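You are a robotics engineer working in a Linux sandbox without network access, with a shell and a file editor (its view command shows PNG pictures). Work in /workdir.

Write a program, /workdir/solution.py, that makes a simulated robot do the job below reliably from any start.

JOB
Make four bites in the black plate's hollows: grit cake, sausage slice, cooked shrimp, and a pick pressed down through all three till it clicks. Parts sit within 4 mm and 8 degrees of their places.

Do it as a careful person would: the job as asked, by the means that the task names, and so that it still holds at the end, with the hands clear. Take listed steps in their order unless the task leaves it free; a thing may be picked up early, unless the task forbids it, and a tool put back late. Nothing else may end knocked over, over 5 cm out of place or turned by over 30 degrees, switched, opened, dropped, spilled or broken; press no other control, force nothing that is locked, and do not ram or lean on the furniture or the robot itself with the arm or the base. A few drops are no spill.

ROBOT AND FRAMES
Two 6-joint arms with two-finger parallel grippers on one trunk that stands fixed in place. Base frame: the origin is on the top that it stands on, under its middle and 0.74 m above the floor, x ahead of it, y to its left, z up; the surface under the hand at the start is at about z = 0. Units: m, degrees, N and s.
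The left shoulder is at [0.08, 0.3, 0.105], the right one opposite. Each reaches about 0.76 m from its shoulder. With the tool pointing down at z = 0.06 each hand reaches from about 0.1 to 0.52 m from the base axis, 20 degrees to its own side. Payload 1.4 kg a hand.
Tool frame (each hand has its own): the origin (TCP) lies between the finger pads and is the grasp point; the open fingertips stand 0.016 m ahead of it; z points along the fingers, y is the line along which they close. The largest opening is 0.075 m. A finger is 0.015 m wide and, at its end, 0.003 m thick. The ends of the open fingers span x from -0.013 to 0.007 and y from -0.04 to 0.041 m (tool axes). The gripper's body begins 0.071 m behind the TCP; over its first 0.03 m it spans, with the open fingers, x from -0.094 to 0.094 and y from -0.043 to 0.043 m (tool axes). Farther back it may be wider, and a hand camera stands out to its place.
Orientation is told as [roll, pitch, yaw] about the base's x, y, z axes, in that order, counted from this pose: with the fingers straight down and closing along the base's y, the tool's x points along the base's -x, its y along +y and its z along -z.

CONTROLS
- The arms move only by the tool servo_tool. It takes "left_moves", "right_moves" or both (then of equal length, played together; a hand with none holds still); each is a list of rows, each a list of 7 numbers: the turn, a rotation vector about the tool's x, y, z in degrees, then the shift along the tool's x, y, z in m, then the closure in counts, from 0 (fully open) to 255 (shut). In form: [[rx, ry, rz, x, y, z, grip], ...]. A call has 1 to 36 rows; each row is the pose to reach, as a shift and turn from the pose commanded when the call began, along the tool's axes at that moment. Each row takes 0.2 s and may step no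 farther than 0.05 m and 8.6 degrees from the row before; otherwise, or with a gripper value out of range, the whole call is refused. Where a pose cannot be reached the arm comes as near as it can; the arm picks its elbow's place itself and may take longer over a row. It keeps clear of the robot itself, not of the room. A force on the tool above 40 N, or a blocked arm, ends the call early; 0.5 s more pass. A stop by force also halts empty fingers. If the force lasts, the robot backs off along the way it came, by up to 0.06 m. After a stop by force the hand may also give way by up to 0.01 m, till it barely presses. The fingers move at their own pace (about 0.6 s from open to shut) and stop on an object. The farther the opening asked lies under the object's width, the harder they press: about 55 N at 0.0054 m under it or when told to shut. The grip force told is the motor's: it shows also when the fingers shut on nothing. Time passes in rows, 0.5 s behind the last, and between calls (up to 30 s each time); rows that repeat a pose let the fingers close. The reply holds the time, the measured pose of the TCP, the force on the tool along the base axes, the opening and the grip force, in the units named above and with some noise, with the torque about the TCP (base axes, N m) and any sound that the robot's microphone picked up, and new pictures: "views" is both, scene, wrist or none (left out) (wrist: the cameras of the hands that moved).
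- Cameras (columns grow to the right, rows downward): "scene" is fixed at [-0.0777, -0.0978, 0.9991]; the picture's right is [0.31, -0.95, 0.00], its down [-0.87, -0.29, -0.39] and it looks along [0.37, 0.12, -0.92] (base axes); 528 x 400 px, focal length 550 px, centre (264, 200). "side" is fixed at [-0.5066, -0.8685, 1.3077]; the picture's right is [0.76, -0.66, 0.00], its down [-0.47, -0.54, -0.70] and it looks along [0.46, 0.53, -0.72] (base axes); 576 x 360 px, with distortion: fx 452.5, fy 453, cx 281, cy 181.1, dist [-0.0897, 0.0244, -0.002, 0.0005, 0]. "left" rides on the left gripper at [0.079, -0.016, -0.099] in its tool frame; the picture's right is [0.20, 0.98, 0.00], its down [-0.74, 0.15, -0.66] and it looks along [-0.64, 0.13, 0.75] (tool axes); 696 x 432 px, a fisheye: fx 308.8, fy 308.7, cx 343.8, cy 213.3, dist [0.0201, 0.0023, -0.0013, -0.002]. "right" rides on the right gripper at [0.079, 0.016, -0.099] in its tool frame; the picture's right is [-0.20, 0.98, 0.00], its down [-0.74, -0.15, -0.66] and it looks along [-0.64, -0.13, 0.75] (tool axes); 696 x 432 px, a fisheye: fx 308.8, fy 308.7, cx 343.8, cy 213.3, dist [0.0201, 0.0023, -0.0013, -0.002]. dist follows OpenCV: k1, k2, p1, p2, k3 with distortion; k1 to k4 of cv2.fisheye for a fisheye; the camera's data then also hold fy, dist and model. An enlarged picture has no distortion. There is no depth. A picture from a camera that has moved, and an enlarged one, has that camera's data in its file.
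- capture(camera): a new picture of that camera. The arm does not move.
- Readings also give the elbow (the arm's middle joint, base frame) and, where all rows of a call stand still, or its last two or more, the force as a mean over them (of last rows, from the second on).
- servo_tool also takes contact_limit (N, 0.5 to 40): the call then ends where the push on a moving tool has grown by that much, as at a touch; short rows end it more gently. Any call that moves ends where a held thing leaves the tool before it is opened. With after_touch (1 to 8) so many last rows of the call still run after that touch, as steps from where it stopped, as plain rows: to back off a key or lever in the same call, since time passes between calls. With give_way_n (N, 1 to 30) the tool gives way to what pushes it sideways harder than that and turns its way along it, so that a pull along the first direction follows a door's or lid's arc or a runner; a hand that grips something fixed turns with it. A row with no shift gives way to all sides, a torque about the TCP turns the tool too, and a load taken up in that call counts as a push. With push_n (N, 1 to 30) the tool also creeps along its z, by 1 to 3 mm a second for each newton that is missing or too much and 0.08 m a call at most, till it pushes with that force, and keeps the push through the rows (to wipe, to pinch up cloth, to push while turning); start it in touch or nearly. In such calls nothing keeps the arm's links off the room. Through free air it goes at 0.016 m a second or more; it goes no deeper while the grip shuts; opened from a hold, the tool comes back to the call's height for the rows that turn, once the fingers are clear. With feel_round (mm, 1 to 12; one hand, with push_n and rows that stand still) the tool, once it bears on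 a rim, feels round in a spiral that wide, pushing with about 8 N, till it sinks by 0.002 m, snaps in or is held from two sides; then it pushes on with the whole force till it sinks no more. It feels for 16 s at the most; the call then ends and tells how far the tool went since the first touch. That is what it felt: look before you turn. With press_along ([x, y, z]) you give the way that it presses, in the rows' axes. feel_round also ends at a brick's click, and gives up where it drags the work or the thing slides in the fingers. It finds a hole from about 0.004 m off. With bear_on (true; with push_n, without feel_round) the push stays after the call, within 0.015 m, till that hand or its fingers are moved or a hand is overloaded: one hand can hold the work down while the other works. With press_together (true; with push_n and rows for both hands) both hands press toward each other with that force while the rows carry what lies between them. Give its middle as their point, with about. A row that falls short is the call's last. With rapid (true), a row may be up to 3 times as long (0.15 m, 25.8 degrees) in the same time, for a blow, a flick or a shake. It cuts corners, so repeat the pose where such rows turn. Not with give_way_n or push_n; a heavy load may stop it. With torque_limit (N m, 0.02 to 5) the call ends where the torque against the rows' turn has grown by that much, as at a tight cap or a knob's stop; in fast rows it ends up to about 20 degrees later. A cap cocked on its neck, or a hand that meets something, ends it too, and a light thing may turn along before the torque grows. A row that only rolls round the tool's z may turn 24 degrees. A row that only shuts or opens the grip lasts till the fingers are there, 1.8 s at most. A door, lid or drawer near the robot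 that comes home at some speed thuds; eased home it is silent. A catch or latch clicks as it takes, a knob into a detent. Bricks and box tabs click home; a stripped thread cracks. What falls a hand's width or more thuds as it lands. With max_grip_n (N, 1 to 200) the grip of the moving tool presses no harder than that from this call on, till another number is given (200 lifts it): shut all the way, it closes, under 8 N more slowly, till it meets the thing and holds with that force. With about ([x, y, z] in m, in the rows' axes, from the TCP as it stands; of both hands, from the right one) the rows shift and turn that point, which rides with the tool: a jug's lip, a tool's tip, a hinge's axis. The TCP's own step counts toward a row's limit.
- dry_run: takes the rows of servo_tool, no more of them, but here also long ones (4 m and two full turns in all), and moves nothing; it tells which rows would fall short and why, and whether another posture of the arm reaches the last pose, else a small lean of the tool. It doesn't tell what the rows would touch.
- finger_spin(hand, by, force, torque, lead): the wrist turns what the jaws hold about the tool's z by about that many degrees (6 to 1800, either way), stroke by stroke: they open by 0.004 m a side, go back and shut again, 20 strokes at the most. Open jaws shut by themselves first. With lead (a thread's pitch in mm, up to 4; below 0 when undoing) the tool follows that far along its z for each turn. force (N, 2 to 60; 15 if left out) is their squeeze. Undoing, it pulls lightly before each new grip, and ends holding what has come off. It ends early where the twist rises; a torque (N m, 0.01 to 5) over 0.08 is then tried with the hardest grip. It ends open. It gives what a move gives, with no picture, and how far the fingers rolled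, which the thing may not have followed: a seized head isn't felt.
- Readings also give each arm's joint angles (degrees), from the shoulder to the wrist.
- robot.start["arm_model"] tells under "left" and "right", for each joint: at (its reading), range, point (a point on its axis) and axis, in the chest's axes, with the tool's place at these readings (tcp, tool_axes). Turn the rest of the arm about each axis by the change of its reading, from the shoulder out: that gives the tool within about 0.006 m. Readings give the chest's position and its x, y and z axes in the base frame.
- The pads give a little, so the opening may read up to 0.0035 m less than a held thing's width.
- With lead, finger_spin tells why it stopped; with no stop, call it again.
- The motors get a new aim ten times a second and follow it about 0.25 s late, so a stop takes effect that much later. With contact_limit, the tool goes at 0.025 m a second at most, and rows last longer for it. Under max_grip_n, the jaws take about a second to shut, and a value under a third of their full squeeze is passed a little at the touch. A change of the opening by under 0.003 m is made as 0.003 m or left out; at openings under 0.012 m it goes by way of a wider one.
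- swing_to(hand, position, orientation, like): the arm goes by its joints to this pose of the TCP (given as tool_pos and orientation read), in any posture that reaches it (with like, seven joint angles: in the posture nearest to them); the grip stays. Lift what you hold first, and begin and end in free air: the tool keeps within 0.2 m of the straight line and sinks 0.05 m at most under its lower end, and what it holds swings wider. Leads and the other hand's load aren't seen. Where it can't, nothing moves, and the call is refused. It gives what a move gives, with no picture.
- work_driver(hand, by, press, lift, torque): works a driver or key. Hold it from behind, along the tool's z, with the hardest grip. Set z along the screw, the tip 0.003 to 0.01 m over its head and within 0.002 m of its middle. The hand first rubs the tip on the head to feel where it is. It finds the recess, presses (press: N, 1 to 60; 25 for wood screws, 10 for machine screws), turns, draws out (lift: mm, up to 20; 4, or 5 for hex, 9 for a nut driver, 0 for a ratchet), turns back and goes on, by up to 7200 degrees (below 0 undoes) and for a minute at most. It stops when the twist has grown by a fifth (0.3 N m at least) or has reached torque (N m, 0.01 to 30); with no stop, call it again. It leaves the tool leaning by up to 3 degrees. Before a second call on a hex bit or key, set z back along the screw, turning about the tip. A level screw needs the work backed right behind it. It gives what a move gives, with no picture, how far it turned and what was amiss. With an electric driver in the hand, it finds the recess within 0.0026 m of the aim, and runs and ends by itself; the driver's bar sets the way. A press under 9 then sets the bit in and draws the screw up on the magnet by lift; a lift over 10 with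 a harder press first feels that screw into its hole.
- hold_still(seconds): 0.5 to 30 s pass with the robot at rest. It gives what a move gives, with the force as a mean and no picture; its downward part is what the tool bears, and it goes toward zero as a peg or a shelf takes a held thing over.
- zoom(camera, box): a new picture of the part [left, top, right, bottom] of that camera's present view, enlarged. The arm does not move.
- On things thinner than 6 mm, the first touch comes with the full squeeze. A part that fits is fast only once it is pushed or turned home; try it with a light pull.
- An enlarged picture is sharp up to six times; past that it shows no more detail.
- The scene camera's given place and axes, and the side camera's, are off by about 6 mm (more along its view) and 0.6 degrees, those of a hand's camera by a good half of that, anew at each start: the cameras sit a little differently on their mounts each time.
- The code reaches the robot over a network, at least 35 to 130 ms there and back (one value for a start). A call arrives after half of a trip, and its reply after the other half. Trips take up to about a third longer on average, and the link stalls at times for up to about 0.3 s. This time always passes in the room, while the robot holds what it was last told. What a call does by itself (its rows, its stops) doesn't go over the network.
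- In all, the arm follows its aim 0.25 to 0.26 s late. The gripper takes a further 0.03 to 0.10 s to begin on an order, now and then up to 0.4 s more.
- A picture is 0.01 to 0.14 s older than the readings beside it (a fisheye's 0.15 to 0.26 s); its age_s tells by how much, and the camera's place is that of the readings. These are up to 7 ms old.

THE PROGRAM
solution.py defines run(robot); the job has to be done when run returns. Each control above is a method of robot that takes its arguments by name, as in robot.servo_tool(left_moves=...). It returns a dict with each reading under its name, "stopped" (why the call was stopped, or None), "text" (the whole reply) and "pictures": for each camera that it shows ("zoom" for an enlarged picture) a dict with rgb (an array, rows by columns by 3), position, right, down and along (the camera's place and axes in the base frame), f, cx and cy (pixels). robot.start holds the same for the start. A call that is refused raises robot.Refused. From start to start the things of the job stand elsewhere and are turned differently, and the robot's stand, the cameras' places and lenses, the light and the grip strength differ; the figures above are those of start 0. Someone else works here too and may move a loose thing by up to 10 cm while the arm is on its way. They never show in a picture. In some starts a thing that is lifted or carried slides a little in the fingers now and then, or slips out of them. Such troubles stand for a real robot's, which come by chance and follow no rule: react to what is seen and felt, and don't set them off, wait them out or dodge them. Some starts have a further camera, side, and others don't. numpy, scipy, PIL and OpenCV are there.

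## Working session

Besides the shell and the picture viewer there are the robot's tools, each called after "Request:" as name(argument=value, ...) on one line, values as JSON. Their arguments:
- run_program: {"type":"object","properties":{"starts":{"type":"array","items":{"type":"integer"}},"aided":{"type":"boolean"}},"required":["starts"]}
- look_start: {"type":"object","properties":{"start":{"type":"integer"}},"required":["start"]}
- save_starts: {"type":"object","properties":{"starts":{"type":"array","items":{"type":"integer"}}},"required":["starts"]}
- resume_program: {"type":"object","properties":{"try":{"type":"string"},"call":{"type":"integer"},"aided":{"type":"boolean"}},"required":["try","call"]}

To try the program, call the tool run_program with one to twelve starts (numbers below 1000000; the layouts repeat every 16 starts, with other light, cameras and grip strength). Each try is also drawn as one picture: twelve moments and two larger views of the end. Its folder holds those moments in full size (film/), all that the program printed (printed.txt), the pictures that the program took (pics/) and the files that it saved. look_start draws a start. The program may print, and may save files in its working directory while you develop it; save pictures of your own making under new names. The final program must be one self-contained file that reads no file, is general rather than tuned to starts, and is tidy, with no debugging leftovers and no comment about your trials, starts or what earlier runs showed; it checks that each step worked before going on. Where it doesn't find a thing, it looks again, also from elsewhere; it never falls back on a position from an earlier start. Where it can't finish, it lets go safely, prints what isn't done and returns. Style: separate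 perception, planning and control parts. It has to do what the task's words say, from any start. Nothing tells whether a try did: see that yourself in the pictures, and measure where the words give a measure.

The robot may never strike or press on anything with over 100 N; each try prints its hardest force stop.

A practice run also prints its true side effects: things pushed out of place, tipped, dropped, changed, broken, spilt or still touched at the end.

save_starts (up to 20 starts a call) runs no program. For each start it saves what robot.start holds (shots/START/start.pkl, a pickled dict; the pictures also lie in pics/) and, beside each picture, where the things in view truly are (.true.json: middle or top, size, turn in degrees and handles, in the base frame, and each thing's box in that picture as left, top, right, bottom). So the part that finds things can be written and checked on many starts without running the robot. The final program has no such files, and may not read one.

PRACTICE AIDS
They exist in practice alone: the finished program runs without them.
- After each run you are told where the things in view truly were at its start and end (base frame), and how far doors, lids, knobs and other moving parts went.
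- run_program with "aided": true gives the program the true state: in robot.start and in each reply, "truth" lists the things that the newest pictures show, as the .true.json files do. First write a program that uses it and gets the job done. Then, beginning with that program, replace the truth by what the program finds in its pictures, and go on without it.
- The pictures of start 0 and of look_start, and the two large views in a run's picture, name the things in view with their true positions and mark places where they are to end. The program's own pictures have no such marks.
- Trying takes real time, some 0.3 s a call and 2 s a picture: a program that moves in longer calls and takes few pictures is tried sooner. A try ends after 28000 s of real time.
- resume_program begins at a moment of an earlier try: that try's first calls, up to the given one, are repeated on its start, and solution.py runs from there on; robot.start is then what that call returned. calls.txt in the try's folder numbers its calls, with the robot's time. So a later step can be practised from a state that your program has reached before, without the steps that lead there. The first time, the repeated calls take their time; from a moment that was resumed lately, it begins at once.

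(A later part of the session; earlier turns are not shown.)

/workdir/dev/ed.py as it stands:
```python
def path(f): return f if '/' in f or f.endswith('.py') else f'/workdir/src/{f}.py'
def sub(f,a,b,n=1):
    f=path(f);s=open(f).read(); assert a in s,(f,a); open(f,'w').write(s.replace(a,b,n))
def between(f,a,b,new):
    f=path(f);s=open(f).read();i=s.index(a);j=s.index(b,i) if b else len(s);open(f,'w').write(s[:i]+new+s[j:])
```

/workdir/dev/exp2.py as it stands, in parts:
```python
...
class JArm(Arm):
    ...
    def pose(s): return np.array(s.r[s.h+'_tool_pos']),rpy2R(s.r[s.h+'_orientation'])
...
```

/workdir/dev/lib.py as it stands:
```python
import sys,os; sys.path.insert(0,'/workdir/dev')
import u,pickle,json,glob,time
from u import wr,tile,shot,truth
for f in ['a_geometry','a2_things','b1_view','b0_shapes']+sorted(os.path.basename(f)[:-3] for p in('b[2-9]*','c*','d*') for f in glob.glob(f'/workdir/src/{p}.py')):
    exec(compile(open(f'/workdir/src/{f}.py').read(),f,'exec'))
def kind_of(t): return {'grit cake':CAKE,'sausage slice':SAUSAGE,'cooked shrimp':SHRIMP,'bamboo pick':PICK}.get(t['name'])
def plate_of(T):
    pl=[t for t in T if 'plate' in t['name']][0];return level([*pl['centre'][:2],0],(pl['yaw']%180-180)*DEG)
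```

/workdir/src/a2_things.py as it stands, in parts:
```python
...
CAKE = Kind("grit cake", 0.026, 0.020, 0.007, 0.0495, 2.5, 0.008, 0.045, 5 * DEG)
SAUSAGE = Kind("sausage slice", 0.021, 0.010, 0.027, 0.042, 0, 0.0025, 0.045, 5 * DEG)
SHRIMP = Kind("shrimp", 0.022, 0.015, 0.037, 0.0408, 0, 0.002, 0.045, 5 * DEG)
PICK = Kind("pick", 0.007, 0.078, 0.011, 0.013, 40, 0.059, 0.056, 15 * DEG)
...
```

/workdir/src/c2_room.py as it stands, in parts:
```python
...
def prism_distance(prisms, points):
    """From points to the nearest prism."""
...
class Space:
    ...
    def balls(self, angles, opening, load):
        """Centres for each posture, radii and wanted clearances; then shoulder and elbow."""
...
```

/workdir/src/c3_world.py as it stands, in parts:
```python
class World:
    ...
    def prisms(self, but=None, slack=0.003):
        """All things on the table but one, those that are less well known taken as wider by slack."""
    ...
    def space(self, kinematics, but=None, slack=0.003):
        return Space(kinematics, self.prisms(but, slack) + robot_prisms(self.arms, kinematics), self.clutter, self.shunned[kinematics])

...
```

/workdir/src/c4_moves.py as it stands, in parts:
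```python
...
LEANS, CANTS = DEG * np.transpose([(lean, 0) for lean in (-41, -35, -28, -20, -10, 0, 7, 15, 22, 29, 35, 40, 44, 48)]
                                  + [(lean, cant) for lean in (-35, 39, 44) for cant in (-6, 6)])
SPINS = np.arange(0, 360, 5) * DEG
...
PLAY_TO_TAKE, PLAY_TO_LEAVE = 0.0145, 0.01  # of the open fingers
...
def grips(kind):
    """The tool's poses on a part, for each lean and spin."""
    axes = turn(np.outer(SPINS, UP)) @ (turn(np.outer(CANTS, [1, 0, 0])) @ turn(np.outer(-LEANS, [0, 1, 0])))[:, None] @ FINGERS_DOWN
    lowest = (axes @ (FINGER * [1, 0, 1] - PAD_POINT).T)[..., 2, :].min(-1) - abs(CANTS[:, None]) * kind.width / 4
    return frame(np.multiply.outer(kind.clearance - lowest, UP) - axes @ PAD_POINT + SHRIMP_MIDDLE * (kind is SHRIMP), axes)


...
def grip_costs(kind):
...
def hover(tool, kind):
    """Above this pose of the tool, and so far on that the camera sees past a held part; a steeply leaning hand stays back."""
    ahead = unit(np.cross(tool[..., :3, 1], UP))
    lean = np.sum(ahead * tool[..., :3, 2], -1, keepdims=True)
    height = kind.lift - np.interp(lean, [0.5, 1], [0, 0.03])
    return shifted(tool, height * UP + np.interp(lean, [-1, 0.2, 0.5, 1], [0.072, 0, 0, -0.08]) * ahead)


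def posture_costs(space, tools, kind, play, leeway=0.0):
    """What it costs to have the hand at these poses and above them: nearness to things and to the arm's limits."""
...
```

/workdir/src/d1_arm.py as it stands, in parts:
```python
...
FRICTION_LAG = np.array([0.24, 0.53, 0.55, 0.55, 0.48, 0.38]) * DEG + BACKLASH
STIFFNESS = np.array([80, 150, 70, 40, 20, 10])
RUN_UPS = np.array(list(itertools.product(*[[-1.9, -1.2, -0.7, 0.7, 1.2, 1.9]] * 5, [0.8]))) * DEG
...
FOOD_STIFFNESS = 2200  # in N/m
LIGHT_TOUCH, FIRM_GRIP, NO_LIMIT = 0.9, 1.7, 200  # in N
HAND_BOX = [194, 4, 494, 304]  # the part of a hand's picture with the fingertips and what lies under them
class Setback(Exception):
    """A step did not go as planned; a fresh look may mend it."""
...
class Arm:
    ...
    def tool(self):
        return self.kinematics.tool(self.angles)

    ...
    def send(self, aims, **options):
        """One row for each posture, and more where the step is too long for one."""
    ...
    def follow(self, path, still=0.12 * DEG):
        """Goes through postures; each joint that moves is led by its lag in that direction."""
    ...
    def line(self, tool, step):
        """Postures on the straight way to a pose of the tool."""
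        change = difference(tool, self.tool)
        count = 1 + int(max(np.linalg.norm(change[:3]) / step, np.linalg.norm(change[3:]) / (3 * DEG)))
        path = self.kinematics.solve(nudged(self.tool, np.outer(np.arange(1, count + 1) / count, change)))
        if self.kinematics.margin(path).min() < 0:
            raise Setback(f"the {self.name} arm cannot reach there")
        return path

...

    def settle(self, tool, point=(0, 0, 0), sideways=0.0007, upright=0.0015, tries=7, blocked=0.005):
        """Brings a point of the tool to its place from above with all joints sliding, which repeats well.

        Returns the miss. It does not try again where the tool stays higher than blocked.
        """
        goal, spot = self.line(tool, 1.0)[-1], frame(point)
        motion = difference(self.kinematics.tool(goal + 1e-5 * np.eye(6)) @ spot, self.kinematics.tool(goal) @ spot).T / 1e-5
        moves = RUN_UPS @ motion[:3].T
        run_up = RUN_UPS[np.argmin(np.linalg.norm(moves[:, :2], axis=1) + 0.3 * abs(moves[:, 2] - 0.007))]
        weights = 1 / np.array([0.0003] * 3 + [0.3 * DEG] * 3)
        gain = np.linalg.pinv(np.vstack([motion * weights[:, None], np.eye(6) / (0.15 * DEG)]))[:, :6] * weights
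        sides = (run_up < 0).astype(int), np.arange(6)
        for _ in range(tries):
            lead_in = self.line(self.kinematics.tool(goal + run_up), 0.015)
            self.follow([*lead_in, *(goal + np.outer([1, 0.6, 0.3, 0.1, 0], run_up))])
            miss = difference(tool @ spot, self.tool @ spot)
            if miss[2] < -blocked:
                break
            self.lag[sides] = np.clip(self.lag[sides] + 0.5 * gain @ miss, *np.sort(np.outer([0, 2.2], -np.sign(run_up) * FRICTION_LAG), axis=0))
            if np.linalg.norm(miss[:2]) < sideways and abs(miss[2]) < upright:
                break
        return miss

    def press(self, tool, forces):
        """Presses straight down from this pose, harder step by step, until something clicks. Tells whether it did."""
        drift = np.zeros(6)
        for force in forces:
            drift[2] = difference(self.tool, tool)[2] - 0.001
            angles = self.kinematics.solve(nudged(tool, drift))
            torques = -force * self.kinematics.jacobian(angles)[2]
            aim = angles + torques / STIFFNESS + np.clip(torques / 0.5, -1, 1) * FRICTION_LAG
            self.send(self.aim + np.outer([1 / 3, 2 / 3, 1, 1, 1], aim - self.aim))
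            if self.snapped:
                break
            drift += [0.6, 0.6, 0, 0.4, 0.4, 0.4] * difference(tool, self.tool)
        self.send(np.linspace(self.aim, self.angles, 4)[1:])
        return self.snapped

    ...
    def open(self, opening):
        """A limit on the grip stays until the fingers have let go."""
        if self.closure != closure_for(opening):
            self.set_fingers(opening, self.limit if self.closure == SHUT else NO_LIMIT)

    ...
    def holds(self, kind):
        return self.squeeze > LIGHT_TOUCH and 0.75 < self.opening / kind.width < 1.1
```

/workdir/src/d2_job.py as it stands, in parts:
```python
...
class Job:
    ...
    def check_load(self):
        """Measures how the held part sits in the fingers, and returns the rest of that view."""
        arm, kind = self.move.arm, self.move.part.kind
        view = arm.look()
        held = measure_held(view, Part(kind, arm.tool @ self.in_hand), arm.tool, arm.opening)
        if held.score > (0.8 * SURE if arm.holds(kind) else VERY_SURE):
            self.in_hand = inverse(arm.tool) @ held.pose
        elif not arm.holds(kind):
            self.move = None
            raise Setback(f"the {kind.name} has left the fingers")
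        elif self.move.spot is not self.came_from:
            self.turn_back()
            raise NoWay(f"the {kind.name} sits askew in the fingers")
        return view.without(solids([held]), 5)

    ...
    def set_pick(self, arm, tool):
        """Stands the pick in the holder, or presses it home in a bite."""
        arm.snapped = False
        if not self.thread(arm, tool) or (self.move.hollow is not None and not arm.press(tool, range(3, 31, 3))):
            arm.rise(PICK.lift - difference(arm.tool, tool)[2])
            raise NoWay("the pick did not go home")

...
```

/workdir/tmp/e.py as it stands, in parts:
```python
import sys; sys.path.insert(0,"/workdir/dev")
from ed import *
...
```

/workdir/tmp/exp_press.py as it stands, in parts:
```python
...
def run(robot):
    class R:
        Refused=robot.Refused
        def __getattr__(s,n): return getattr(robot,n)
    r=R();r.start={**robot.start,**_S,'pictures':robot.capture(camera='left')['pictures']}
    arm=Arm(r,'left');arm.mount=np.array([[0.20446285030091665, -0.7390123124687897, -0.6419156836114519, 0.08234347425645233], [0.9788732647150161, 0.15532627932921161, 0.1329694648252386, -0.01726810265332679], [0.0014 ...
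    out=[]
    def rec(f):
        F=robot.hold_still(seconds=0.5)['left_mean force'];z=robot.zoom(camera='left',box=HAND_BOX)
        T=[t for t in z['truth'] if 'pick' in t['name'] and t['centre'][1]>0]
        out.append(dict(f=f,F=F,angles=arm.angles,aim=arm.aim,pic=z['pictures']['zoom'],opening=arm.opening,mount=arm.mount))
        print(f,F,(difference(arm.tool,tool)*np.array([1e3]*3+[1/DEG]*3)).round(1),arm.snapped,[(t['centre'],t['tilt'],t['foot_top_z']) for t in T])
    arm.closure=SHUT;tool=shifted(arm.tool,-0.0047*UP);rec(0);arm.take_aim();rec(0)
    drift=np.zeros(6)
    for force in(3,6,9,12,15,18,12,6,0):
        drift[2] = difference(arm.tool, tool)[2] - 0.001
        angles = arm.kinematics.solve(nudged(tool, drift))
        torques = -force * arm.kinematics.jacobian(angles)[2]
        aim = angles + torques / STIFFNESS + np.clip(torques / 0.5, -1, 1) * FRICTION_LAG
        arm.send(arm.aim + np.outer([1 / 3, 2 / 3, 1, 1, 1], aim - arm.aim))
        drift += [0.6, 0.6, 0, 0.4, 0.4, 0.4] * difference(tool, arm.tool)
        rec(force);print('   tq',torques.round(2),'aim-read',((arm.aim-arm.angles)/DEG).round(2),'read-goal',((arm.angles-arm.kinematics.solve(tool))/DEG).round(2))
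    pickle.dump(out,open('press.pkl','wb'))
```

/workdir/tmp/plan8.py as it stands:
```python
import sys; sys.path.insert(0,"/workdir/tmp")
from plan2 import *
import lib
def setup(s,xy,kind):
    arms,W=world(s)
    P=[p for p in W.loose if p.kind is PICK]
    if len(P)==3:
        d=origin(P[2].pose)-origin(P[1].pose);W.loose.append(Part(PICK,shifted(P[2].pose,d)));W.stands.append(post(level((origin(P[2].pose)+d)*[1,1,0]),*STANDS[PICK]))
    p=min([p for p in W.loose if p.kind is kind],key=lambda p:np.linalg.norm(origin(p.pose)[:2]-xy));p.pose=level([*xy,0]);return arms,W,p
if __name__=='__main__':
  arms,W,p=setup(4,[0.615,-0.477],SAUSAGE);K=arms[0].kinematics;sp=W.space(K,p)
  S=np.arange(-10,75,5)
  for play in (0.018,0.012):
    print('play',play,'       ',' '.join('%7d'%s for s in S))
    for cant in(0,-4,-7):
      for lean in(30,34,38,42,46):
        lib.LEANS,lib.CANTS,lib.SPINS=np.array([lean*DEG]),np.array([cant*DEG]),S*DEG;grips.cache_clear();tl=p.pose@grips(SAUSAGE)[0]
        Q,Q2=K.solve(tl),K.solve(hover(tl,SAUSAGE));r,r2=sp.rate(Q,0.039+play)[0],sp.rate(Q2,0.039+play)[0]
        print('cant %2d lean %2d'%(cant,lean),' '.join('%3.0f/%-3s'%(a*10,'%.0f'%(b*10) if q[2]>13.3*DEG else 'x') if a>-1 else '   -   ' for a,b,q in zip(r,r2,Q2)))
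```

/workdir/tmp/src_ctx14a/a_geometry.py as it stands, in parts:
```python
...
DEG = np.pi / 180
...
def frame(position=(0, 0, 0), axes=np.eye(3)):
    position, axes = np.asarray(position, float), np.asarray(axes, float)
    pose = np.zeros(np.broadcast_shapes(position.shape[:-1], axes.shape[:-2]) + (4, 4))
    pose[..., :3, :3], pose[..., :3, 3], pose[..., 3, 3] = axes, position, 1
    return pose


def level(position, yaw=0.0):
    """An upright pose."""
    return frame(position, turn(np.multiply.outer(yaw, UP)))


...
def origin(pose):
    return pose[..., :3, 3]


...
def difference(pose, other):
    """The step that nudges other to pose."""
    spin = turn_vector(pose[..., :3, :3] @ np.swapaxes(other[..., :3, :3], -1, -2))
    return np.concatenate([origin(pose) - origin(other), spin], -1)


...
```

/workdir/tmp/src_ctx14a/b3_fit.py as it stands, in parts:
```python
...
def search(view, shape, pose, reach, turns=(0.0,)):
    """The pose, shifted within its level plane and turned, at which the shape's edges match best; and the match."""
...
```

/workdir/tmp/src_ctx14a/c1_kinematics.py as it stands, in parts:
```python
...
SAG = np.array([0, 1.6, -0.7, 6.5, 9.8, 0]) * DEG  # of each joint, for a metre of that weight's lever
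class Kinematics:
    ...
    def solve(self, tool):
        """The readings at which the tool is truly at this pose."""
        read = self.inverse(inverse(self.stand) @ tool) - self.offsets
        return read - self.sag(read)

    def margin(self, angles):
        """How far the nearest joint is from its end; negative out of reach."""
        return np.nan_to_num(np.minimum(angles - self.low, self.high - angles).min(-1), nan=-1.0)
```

```bash
cd /workdir && grep -B1 -h "has left the fingers" runs/0[456]*/trace.txt | grep held | sed -E 's/.*held ([a-z]+).*sup ([0-9.]+) tilt [0-9.]+ (grip [0-9.]+)?.*/\1 \2 \3/' | sort | tr '\n' ';'; echo; cat > tmp/held2.py <<'E'
import glob,re,sys,numpy as np
S={};G={};free=[]
for f in glob.glob('/workdir/runs/%s*/trace.txt'%sys.argv[1]):
    L=open(f).read().split('\n');kind=None;last=None;n=0
    for i,l in enumerate(L):
        w=l.split()
        if 'MOVE' in l: kind=w[3][:4];n=0
        if ' shut ' in l:
            last=float(w[4]);n+=1
            if last<0.9: free.append(last)
        if ' held ' in l and 'd(tool)' in l and 'left the fingers' not in L[i+1]:
            m=re.search(r'sup ([\d.]+) tilt [\d.]+ grip ([-\d.]+)',l);S.setdefault(kind,[]).append(float(m[1]))
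            if last: G.setdefault(kind,[]).append((last,float(m[2]),n));last=None
for k in S: print(k,len(S[k]),np.percentile(S[k],[0,2,10,50]).round(2))
for k in G:
    g=np.array(G[k]);print(k,len(g),'final squeeze',np.percentile(g[:,0],[0,5,25,50,75,95,100]).round(1),'after lift',np.percentile(g[:,1],[0,5,25,50]).round(1),'closes',np.bincount(g[:,2].astype(int)))
    if k in('saus','shri'): print('   regrasped',np.sort(g[g[:,2]>2,0]))
print(np.unique(free,return_counts=True))
E
python tmp/held2.py '06[04]'
```

```text
grit 0.00 grip 0.0;grit 0.00 grip 0.1;grit 0.00 grip 0.2;grit 0.00 grip 45.4;grit 0.68 grip 0.1;shri 0.62 grip 0.9;shri 0.75 grip 0.9;
grit 222 [0.08 0.27 0.42 0.91]
saus 205 [0.51 0.64 0.76 0.87]
shri 202 [0.59 0.63 0.67 0.72]
pick 231 [0.06 0.25 0.86 0.91]
grit 111 final squeeze [ 1.8  1.9  2.8  3.5  4.2  5.6 17.9] after lift [1.  1.8 2.8 3.7] closes [  0 108   3]
saus 102 final squeeze [1.7 1.8 2.  2.4 2.8 3.5 4.2] after lift [1.2 1.6 2.  2.4] closes [ 0  0 55  0 42  0  5]
   regrasped [1.8 1.9 1.9 1.9 2.  2.  2.  2.  2.1 2.1 2.1 2.2 2.2 2.2 2.3 2.3 2.4 2.4
 2.4 2.4 2.4 2.5 2.5 2.5 2.5 2.6 2.6 2.7 2.7 2.7 2.8 2.8 2.8 2.8 2.9 2.9
 2.9 3.  3.  3.  3.  3.1 3.1 3.3 3.5 3.8 4.2]
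shri 101 final squeeze [1.7 1.9 2.2 2.5 3.  3.2 3.5] after lift [1.  1.6 2.1 2.4] closes [ 0  0 94  0  7]
   regrasped [2.3 2.5 2.6 2.8 2.8 3.  3. ]
pick 96 final squeeze [31.1 31.8 32.5 35.5 37.2 39.4 40.5] after lift [31.1 31.8 32.5 35.4] closes [ 0 96]
(array([0. , 0.1, 0.2, 0.3, 0.4, 0.5, 0.6, 0.7, 0.8]), array([ 41, 205,  20,   3,   5,   1,   1,   1,   7]))
```

```bash
cd /workdir && python - <<'E'
import sys; sys.path.insert(0,"/workdir/dev")
from ed import *
sub('d1_arm','STIFFNESS = np.array([80, 150, 70, 40, 20, 10])','STIFFNESS = np.array([80, 80, 80, 10, 10, 10])  # of the motors, in N m per radian\nBENDING = SAG / 7  # that the readings do not show, per N m')
sub('d1_arm','''            aim = angles + torques / STIFFNESS + np.clip(torques / 0.5, -1, 1) * FRICTION_LAG
''','''            bend, spring = torques * BENDING, torques / STIFFNESS
            aim = angles + bend + spring + np.clip(spring, -FRICTION_LAG, FRICTION_LAG)
''')
sub('d1_arm','difference(tool, self.tool)\n        self.send(np.linspace','difference(tool, self.kinematics.tool(self.angles - bend))\n        self.send(np.linspace')
sub('d2_job','arm.press(tool, range(3, 31, 3))','arm.press(tool, range(3, 15 + 4 * self.attempts, 3))')
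between('d1_arm','    def settle(','    def press(','''    def settle(self, tool, point=(0, 0, 0), sideways=0.0007, upright=0.0015, tries=9, blocked=0.005):
        """Brings a point of the tool to its place from above with all joints sliding, which repeats well.

        Returns the miss. It asks less as its tries run out, and gives up where the tool twice stays higher than blocked.
        """
        goal, spot = self.line(tool, 1.0)[-1], frame(point)
        motion = difference(self.kinematics.tool(goal + 1e-5 * np.eye(6)) @ spot, self.kinematics.tool(goal) @ spot).T / 1e-5
        moves = RUN_UPS @ motion[:3].T
        run_up = RUN_UPS[np.argmin(np.linalg.norm(moves[:, :2], axis=1) + 0.3 * abs(moves[:, 2] - 0.007))]
        weights = 1 / np.array([0.0003] * 3 + [0.3 * DEG] * 3)
        gain = np.linalg.pinv(np.vstack([motion * weights[:, None], np.eye(6) / (0.15 * DEG)]))[:, :6] * weights
        sides, bounds = ((run_up < 0).astype(int), np.arange(6)), np.outer([0, 2.2], -np.sign(run_up) * FRICTION_LAG)
        miss = np.zeros(6)
        for attempt in range(tries):
            lead_in = self.line(self.kinematics.tool(goal + run_up), 0.015)
            self.follow([*lead_in, *(goal + np.outer([1, 0.6, 0.3, 0.1, 0], run_up))])
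            earlier, miss = miss, difference(tool @ spot, self.tool @ spot)
            if miss[2] > -blocked:
                self.lag[sides] = np.clip(self.lag[sides] + 0.5 * gain @ miss, *np.sort(bounds, axis=0))
            near = np.linalg.norm(miss[:2]) < sideways * (1 + (attempt / 5) ** 2) and abs(miss[2]) < upright
            if near or max(miss[2], earlier[2]) < -blocked:
                break
        return miss

''')
sub('d1_arm','LIGHT_TOUCH, FIRM_GRIP, NO_LIMIT = 0.9, 1.7, 200  # in N','LEAST_HOLD, LIGHT_TOUCH, FIRM_GRIP, NO_LIMIT = 0.5, 0.9, 1.7, 200  # in N')
sub('d1_arm','return self.squeeze > LIGHT_TOUCH and 0.75 <','return self.squeeze > LEAST_HOLD and 0.75 <')
sub('d2_job','''            self.move = None
            raise Setback(f"the {kind.name} has left the fingers")''','''            self.move = None
            arm.open(kind.width + PLAY_TO_TAKE)
            raise Setback(f"the {kind.name} has left the fingers")''')
E
grep -B3 -A3 "sup 0.68 tilt [0-9.]* grip 0.1" runs/0[456]*/trace.txt | cut -c1-200; awk '$1>=646 && $1<=670' runs/064_start15/trace.txt | grep saus; grep -E "held grit.*sup 0.[0-5]" runs/064*/trace.txt | cut -c1-180
```

```text
runs/056_start20/trace.txt-262 350   shut 0.0486 1.2 N asked 0.0483 
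runs/056_start20/trace.txt-265 354   shut 0.0496 0.6 N asked 0.0499 
runs/056_start20/trace.txt-267 357   shut 0.0476 4.6 N asked 0.0472 
runs/056_start20/trace.txt:269 359   held grit d(tool) [0.9 -0.4 1.1 -0.0 -0.0 0.0] sup 0.68 tilt 0.5 grip 0.1 vs true [-7.4 -1.7 35.2] tilt 0
runs/056_start20/trace.txt-269 359 SETBACK the grit cake has left the fingers
runs/056_start20/trace.txt-274 367   measure pick [0.394 -0.500 0.005] d [-0.3 0.6 0.1 -0.0] sup 0.89 cand 1.00 vs true [-1.3 4.6 0.1] tilt 3
runs/056_start20/trace.txt-275 367   measure pick [0.349 -0.492 0.005] d [-0.2 -0.1 0.1 -0.0] sup 0.88 cand 1.00 vs true [-0.5 4.7 0.1] tilt 3
666 696   measure saus [0.253 -0.000 0.027] d [21.8 28.1 -0.0 0.0] sup 0.24 cand 0.00 vs true [53.4 24.0 -0.0] tilt 0
666 696   measure saus [0.246 -0.007 0.023] d [-3.5 -1.4 0.0 0.0] sup 0.22 cand 0.24 vs true [59.0 16.1 -3.8] tilt 0
668 696   measure saus [0.212 0.127 0.027] d [-1.2 0.7 0.0 0.0] sup 0.61 cand 0.00 vs true [-0.3 -1.1 0.0] tilt 0
669 696   measure saus [0.223 0.050 0.027] d [-1.0 0.8 -0.0 0.0] sup 0.82 cand 0.00 vs true [-0.1 -0.8 -0.0] tilt 0
670 696 SETBACK a sausage slice lies out of reach
```

```bash
cd /workdir && awk '$1>=328 && $1<=490' runs/064_start15/trace.txt | grep -E "measure saus" | awk '$5 ~ /\[-0|\[0.0[0-4]/ || $(14)>0.6' | cut -c1-160; awk '$1>=1 && $1<=230' runs/064_start15/trace.txt | grep -E "measure saus \[-0"; grep calib runs/064_start15/trace.txt; ls runs/064_start15/pics | grep -v zoom | grep png | tr '\n' ' '
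```

```text
332 353   measure saus [-0.010 0.340 -0.000] d [10.0 13.8 0.0 0.0] sup 0.00 cand 0.92 vs true [-94.0 11.4 -0.3] tilt 0
339 365   measure saus [0.223 -0.210 -0.000] d [-0.4 -1.9 -0.1 0.0] sup 0.87 cand 1.00 vs true [-1.3 -4.0 -0.1] tilt 0
340 365   measure saus [0.576 0.403 -0.000] d [-1.0 0.6 -0.1 0.0] sup 0.86 cand 1.00 vs true [5.0 5.5 -0.1] tilt 0
342 365   measure saus [0.087 0.126 0.000] d [-0.6 -0.3 0.1 -0.0] sup 0.78 cand 0.99 vs true [-3.0 2.9 0.1] tilt 0
486 437   measure saus [-0.005 0.250 0.000] d [-0.4 -0.5 0.1 -0.0] sup 0.85 cand 0.98 vs true [-3.8 4.5 0.1] tilt 0
489 449   measure saus [0.086 0.122 -0.000] d [-1.8 -3.4 -0.5 0.0] sup 0.85 cand 0.78 vs true [0.2 0.7 -0.3] tilt 0
228 186   measure saus [-0.020 0.326 -0.000] d [0.2 3.7 -0.4 -0.0] sup 0.92 cand 0.99 vs true [-1.3 0.8 -0.4] tilt 0
53 60 calib [1.2 0.8 0.8 1.2 1.3 1.7 0.9] plate d [-10.2 -9.9 0.0 0.0 0.0 -0.8] off [-0.0 0.2 0.4 1.3 0.6 4.0]
79 103 calib [1.7 0.8 1.5 1.5 0.6 1.9 1.2] plate d [-2.9 -3.2 0.0 0.0 0.0 0.0] off [0.0 0.3 0.2 -1.4 2.2 -2.3]
000_left.png 000_right.png 000_scene.png 000_side.png 007_scene.png 061_scene.png 092_scene.png 097_right.png 098_scene.png 114_right.png 115_scene.png 133_right.png 134_scene.png 160_right.png 161_scene.png 176_right.png 177_scene.png 197_left.png 198_scene.png 217_left.png 218_scene.png 234_left.png 235_scene.png 369_scene.png 399_right.png 400_scene.png 419_right.png 420_scene.png 440_right.png 441_scene.png 474_right.png 475_scene.png 493_right.png 494_scene.png 515_left.png 516_scene.png 690_scene.png 710_scene.png 730_scene.png 749_scene.png 770_scene.png 788_scene.png 
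```

```bash
cd /workdir && cat > tmp/near12.py <<'E'
import sys; sys.path.insert(0,"/workdir/tmp")
from plan8 import *
xy=np.array([-0.019,0.241])
arms,W,p=setup(15,xy,SAUSAGE)
W.loose=[q for q in W.loose if q.kind in(PICK,SHRIMP) or q is p]
K=arms[1].kinematics;sp=W.space(K,p)
def why(Q):
    ce,ra,wa,(sh,el)=sp.balls(Q[None],0.0565,())
    dd=np.array([(prism_distance([pr],ce)-ra)[0] for pr in sp.prisms]+[(ce[0,:,2]-ra)])
    up=(el-sh)[0];fs=ce[0]-sh[0];share=np.clip(fs@up/(up@up),0,1);d=np.linalg.norm(fs-share[:,None]*up,axis=1)-0.037-ra;d[-4:]=1
    dd=np.vstack([dd,d]);k=np.unravel_index((dd/wa).argmin(),dd.shape)
    nm='table' if k[0]==len(sp.prisms) else 'upper' if k[0]==len(sp.prisms)+1 else str(origin(sp.prisms[k[0]].pose).round(2).tolist())
    return (dd/wa)[k],'b%d %s %.0fmm'%(k[1],nm,dd[k]*1000)
out=[]
for i in range(len(LEANS)):
  for j in range(72):
    tl=p.pose@grips(SAUSAGE)[i,j];Q=K.solve(np.array([tl,hover(tl,SAUSAGE)]))
    if np.isnan(Q).any() or K.margin(Q)[0]<0: continue
    a,b=why(Q[0]),why(Q[1])
    out.append((min(a[0],b[0]),round(LEANS[i]/DEG),round(CANTS[i]/DEG),round(SPINS[j]/DEG),(Q/DEG).round().astype(int).tolist(),(K.margin(Q)/DEG).round(),a[1],b[1]))
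out.sort(key=lambda o:-o[0])
for o in out[:14]: print('%.2f'%o[0],*o[1:])
for kind in(SAUSAGE,CAKE):
  print(kind.name);p.kind=kind;xs=np.arange(-0.09,0.22,0.015)
  for y in np.arange(0.46,0.13,-0.015):
    row=''
    for x in xs:
        p.pose=level([x,y,0])
        if abs(x-0.06)<0.036+kind.radius and abs(y-0.3)<0.1+kind.radius: row+='  #';continue
        c=(posture_costs(W.space(K,p),p.pose@grips(kind),kind,PLAY_TO_TAKE)+grip_costs(kind)).min();row+='  x' if np.isinf(c) else '%3.0f'%c
    print('%5.2f'%y,row)
E
python tmp/near12.py
```

```text
[([0.442, 0.098], np.float64(0.82)), ([0.438, 0.097], np.float64(0.88))]
0.36 -35 0 235 [[-132, 14, 117, 83, -5, 5], [-131, 16, 101, 97, -4, 4]] [18.  5.] b11 table 9mm b33 [-0.1, 0.0, 0.39] 32mm
0.36 -35 0 240 [[-129, 13, 118, 83, -6, 7], [-128, 16, 101, 97, -5, 6]] [19.  5.] b11 table 9mm b33 [-0.1, 0.0, 0.39] 14mm
0.33 -10 0 160 [[-167, -21, 134, 74, 5, -33], [-171, -20, 122, 85, 5, -29]] [6. 2.] b31 upper 8mm b31 upper 13mm
0.29 -20 0 250 [[-126, -4, 126, 77, -6, 15], [-123, -3, 113, 88, -5, 12]] [25. 13.] b6 [0.06, 0.3, 0.03] 8mm b32 [-0.1, 0.0, 0.39] 7mm
0.27 -35 0 230 [[-135, 14, 117, 83, -4, 4], [-134, 17, 101, 97, -3, 3]] [18.  5.] b31 upper 7mm b31 upper 31mm
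0.26 -28 0 240 [[-130, 6, 121, 80, -5, 8], [-128, 8, 106, 93, -5, 7]] [22.  9.] b31 upper 7mm b33 [-0.1, 0.0, 0.39] 17mm
0.23 -10 0 250 [[-128, -16, 131, 74, -4, 18], [-126, -15, 119, 85, -4, 16]] [28. 17.] b6 [0.06, 0.3, 0.03] 5mm b31 upper 20mm
0.21 -20 0 245 [[-128, -4, 126, 77, -5, 12], [-126, -2, 112, 88, -5, 10]] [25. 13.] b31 upper 5mm b32 [-0.1, 0.0, 0.39] 20mm
0.18 -35 0 225 [[-138, 14, 116, 84, -2, 2], [-137, 17, 100, 97, -2, 2]] [18.  5.] b31 upper 5mm b31 upper 29mm
0.17 -10 0 155 [[-169, -22, 134, 74, 6, -36], [-173, -21, 123, 85, 5, -31]] [ 4. -0.] b22 upper 4mm b31 upper 17mm
0.15 -28 0 245 [[-127, 5, 122, 80, -6, 10], [-125, 8, 107, 92, -5, 8]] [22.  9.] b31 upper 10mm b33 [-0.1, 0.0, 0.39] 4mm
0.13 -10 0 255 [[-126, -17, 132, 74, -4, 21], [-123, -16, 120, 85, -4, 18]] [28. 17.] b6 [0.06, 0.3, 0.03] 3mm b31 upper 24mm
0.13 -28 0 235 [[-133, 6, 121, 80, -4, 6], [-131, 8, 106, 93, -4, 5]] [22.  9.] b31 upper 3mm b31 upper 27mm
0.12 0 0 250 [[-132, -29, 136, 72, -1, 22], [-130, -29, 125, 83, -1, 20]] [25. 19.] b6 [0.06, 0.3, 0.03] 2mm b31 upper 16mm
sausage slice
 0.46   0  0  0  0  0  0  0  0  0  0  0  0  0  0  0  0  0  0  0  0  0
 0.45   0  0  0  0  0  0  0  0  0  0  0  0  0  0  0  0  0  0  0  0  0
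 0.43   0  0  0  0  0  0  0  0  0  0  0  0  0  0  0  0  0  0  0  0  0
 0.41   0  0  0  0  0  0  0  #  #  #  #  #  #  #  0  0  0  0  0  0  0
 0.40   0  0  0  0  0  0  0  #  #  #  #  #  #  #  0  0  0  0  0  0  0
 0.38   0  0  0  0  1  1  1  #  #  #  #  #  #  #  1  1  0  0  0  0  0
 0.37   0  0  0  0  1  3  3  #  #  #  #  #  #  #  3  1  0  0  0  0  0
 0.35   0  0  0  1  2  4  x  #  #  #  #  #  #  #  x  3  1  0  0  0  0
 0.34   0  0  0  1  2  3  x  #  #  #  #  #  #  #  x  3  1  0  0  0  0
 0.32   0  1  1  1  1  2  x  #  #  #  #  #  #  #  x  2  0  0  0  0  0
 0.31   0  0  0  1  1  2  x  #  #  #  #  #  #  #  x  2  1  0  0  0  0
 0.29   0  0  0  0  1  2  x  #  #  #  #  #  #  #  x  2  1  0  0  0  0
 0.28   0  0  0  0  1  3  x  #  #  #  #  #  #  #  x  1  1  0  0  0  0
 0.26   0  0  0  0  1  3  x  #  #  #  #  #  #  #  3  2  2  1  1  0  0
 0.25   0  0  0  0  1  4  x  #  #  #  #  #  #  #  3  x  x  1  1  0  0
 0.23   0  0  0  0  1  3  x  #  #  #  #  #  #  #  1  3  x  x  x  x  5
 0.22   0  0  0  0  0  1  2  #  #  #  #  #  #  #  0  1  x  x  x  x  x
 0.20   0  0  0  0  0  0  1  #  #  #  #  #  #  #  0  1  x  x  x  x  x
 0.19   0  0  0  0  0  0  0  #  #  #  #  #  #  #  0  1  x  x  x  x  x
 0.17   0  0  0  0  0  0  0  0  0  0  0  0  0  0  0  0  x  x  x  x  x
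 0.16   0  0  0  0  0  0  0  0  0  0  0  0  0  0  0  0  x  x  x  x  x
 0.14   0  0  0  0  0  0  0  0  0  0  0  0  0  0  0  0  x  x  x  x  x
 0.13   0  0  0  0  0  0  0  0  0  0  0  0  0  0  0  0  x  x  x  x  x
grit cake
 0.46   0  0  0  0  0  0  0  0  0  0  0  0  0  0  0  0  0  0  0  0  0
 0.45   0  0  0  0  0  0  0  0  0  0  0  0  0  0  0  0  0  0  0  0  0
 0.43   0  0  0  0  0  0  0  0  0  0  0  0  0  0  0  0  0  0  0  0  0
 0.41   0  0  0  0  0  0  #  #  #  #  #  #  #  #  #  0  0  0  0  0  0
 0.40   0  0  0  0  0  0  #  #  #  #  #  #  #  #  #  0  0  0  0  0  0
 0.38   0  0  0  0  1  1  #  #  #  #  #  #  #  #  #  0  0  0  0  0  0
 0.37   0  0  0  0  2  3  #  #  #  #  #  #  #  #  #  2  0  0  0  0  0
 0.35   0  0  0  0  2  4  #  #  #  #  #  #  #  #  #  3  1  0  0  0  0
 0.34   0  0  0  1  2  3  #  #  #  #  #  #  #  #  #  3  0  0  0  0  0
 0.32   0  1  1  1  1  2  #  #  #  #  #  #  #  #  #  2  0  0  0  0  0
 0.31   0  0  0  1  1  2  #  #  #  #  #  #  #  #  #  2  1  0  0  0  0
 0.29   0  0  0  0  1  2  #  #  #  #  #  #  #  #  #  2  1  0  0  0  0
 0.28   0  0  0  0  1  3  #  #  #  #  #  #  #  #  #  1  1  0  0  0  0
 0.26   0  0  0  0  0  3  #  #  #  #  #  #  #  #  #  2  2  1  0  0  0
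 0.25   0  0  0  0  1  5  #  #  #  #  #  #  #  #  #  2  2  1  0  0  0
 0.23   0  0  0  0  1  3  #  #  #  #  #  #  #  #  #  1  7  4  7  7  0
 0.22   0  0  0  0  0  1  #  #  #  #  #  #  #  #  #  0  2  7  7  7  4
 0.20   0  0  0  0  0  0  #  #  #  #  #  #  #  #  #  0  3  7  x  x  4
 0.19   0  0  0  0  0  0  #  #  #  #  #  #  #  #  #  0  7  7  x  x  4
 0.17   0  0  0  0  0  0  #  #  #  #  #  #  #  #  #  0  6  5  x  x  7
 0.16   0  0  0  0  0  0  0  0  0  0  0  0  0  0  0  0  2  4  5  x  x
 0.14   0  0  0  0  0  0  0  0  0  0  0  0  0  0  0  0  1  4  4  x  x
 0.13   0  0  0  0  0  0  0  0  0  0  0  0  0  0  0  0  1  4  4  x  x
```

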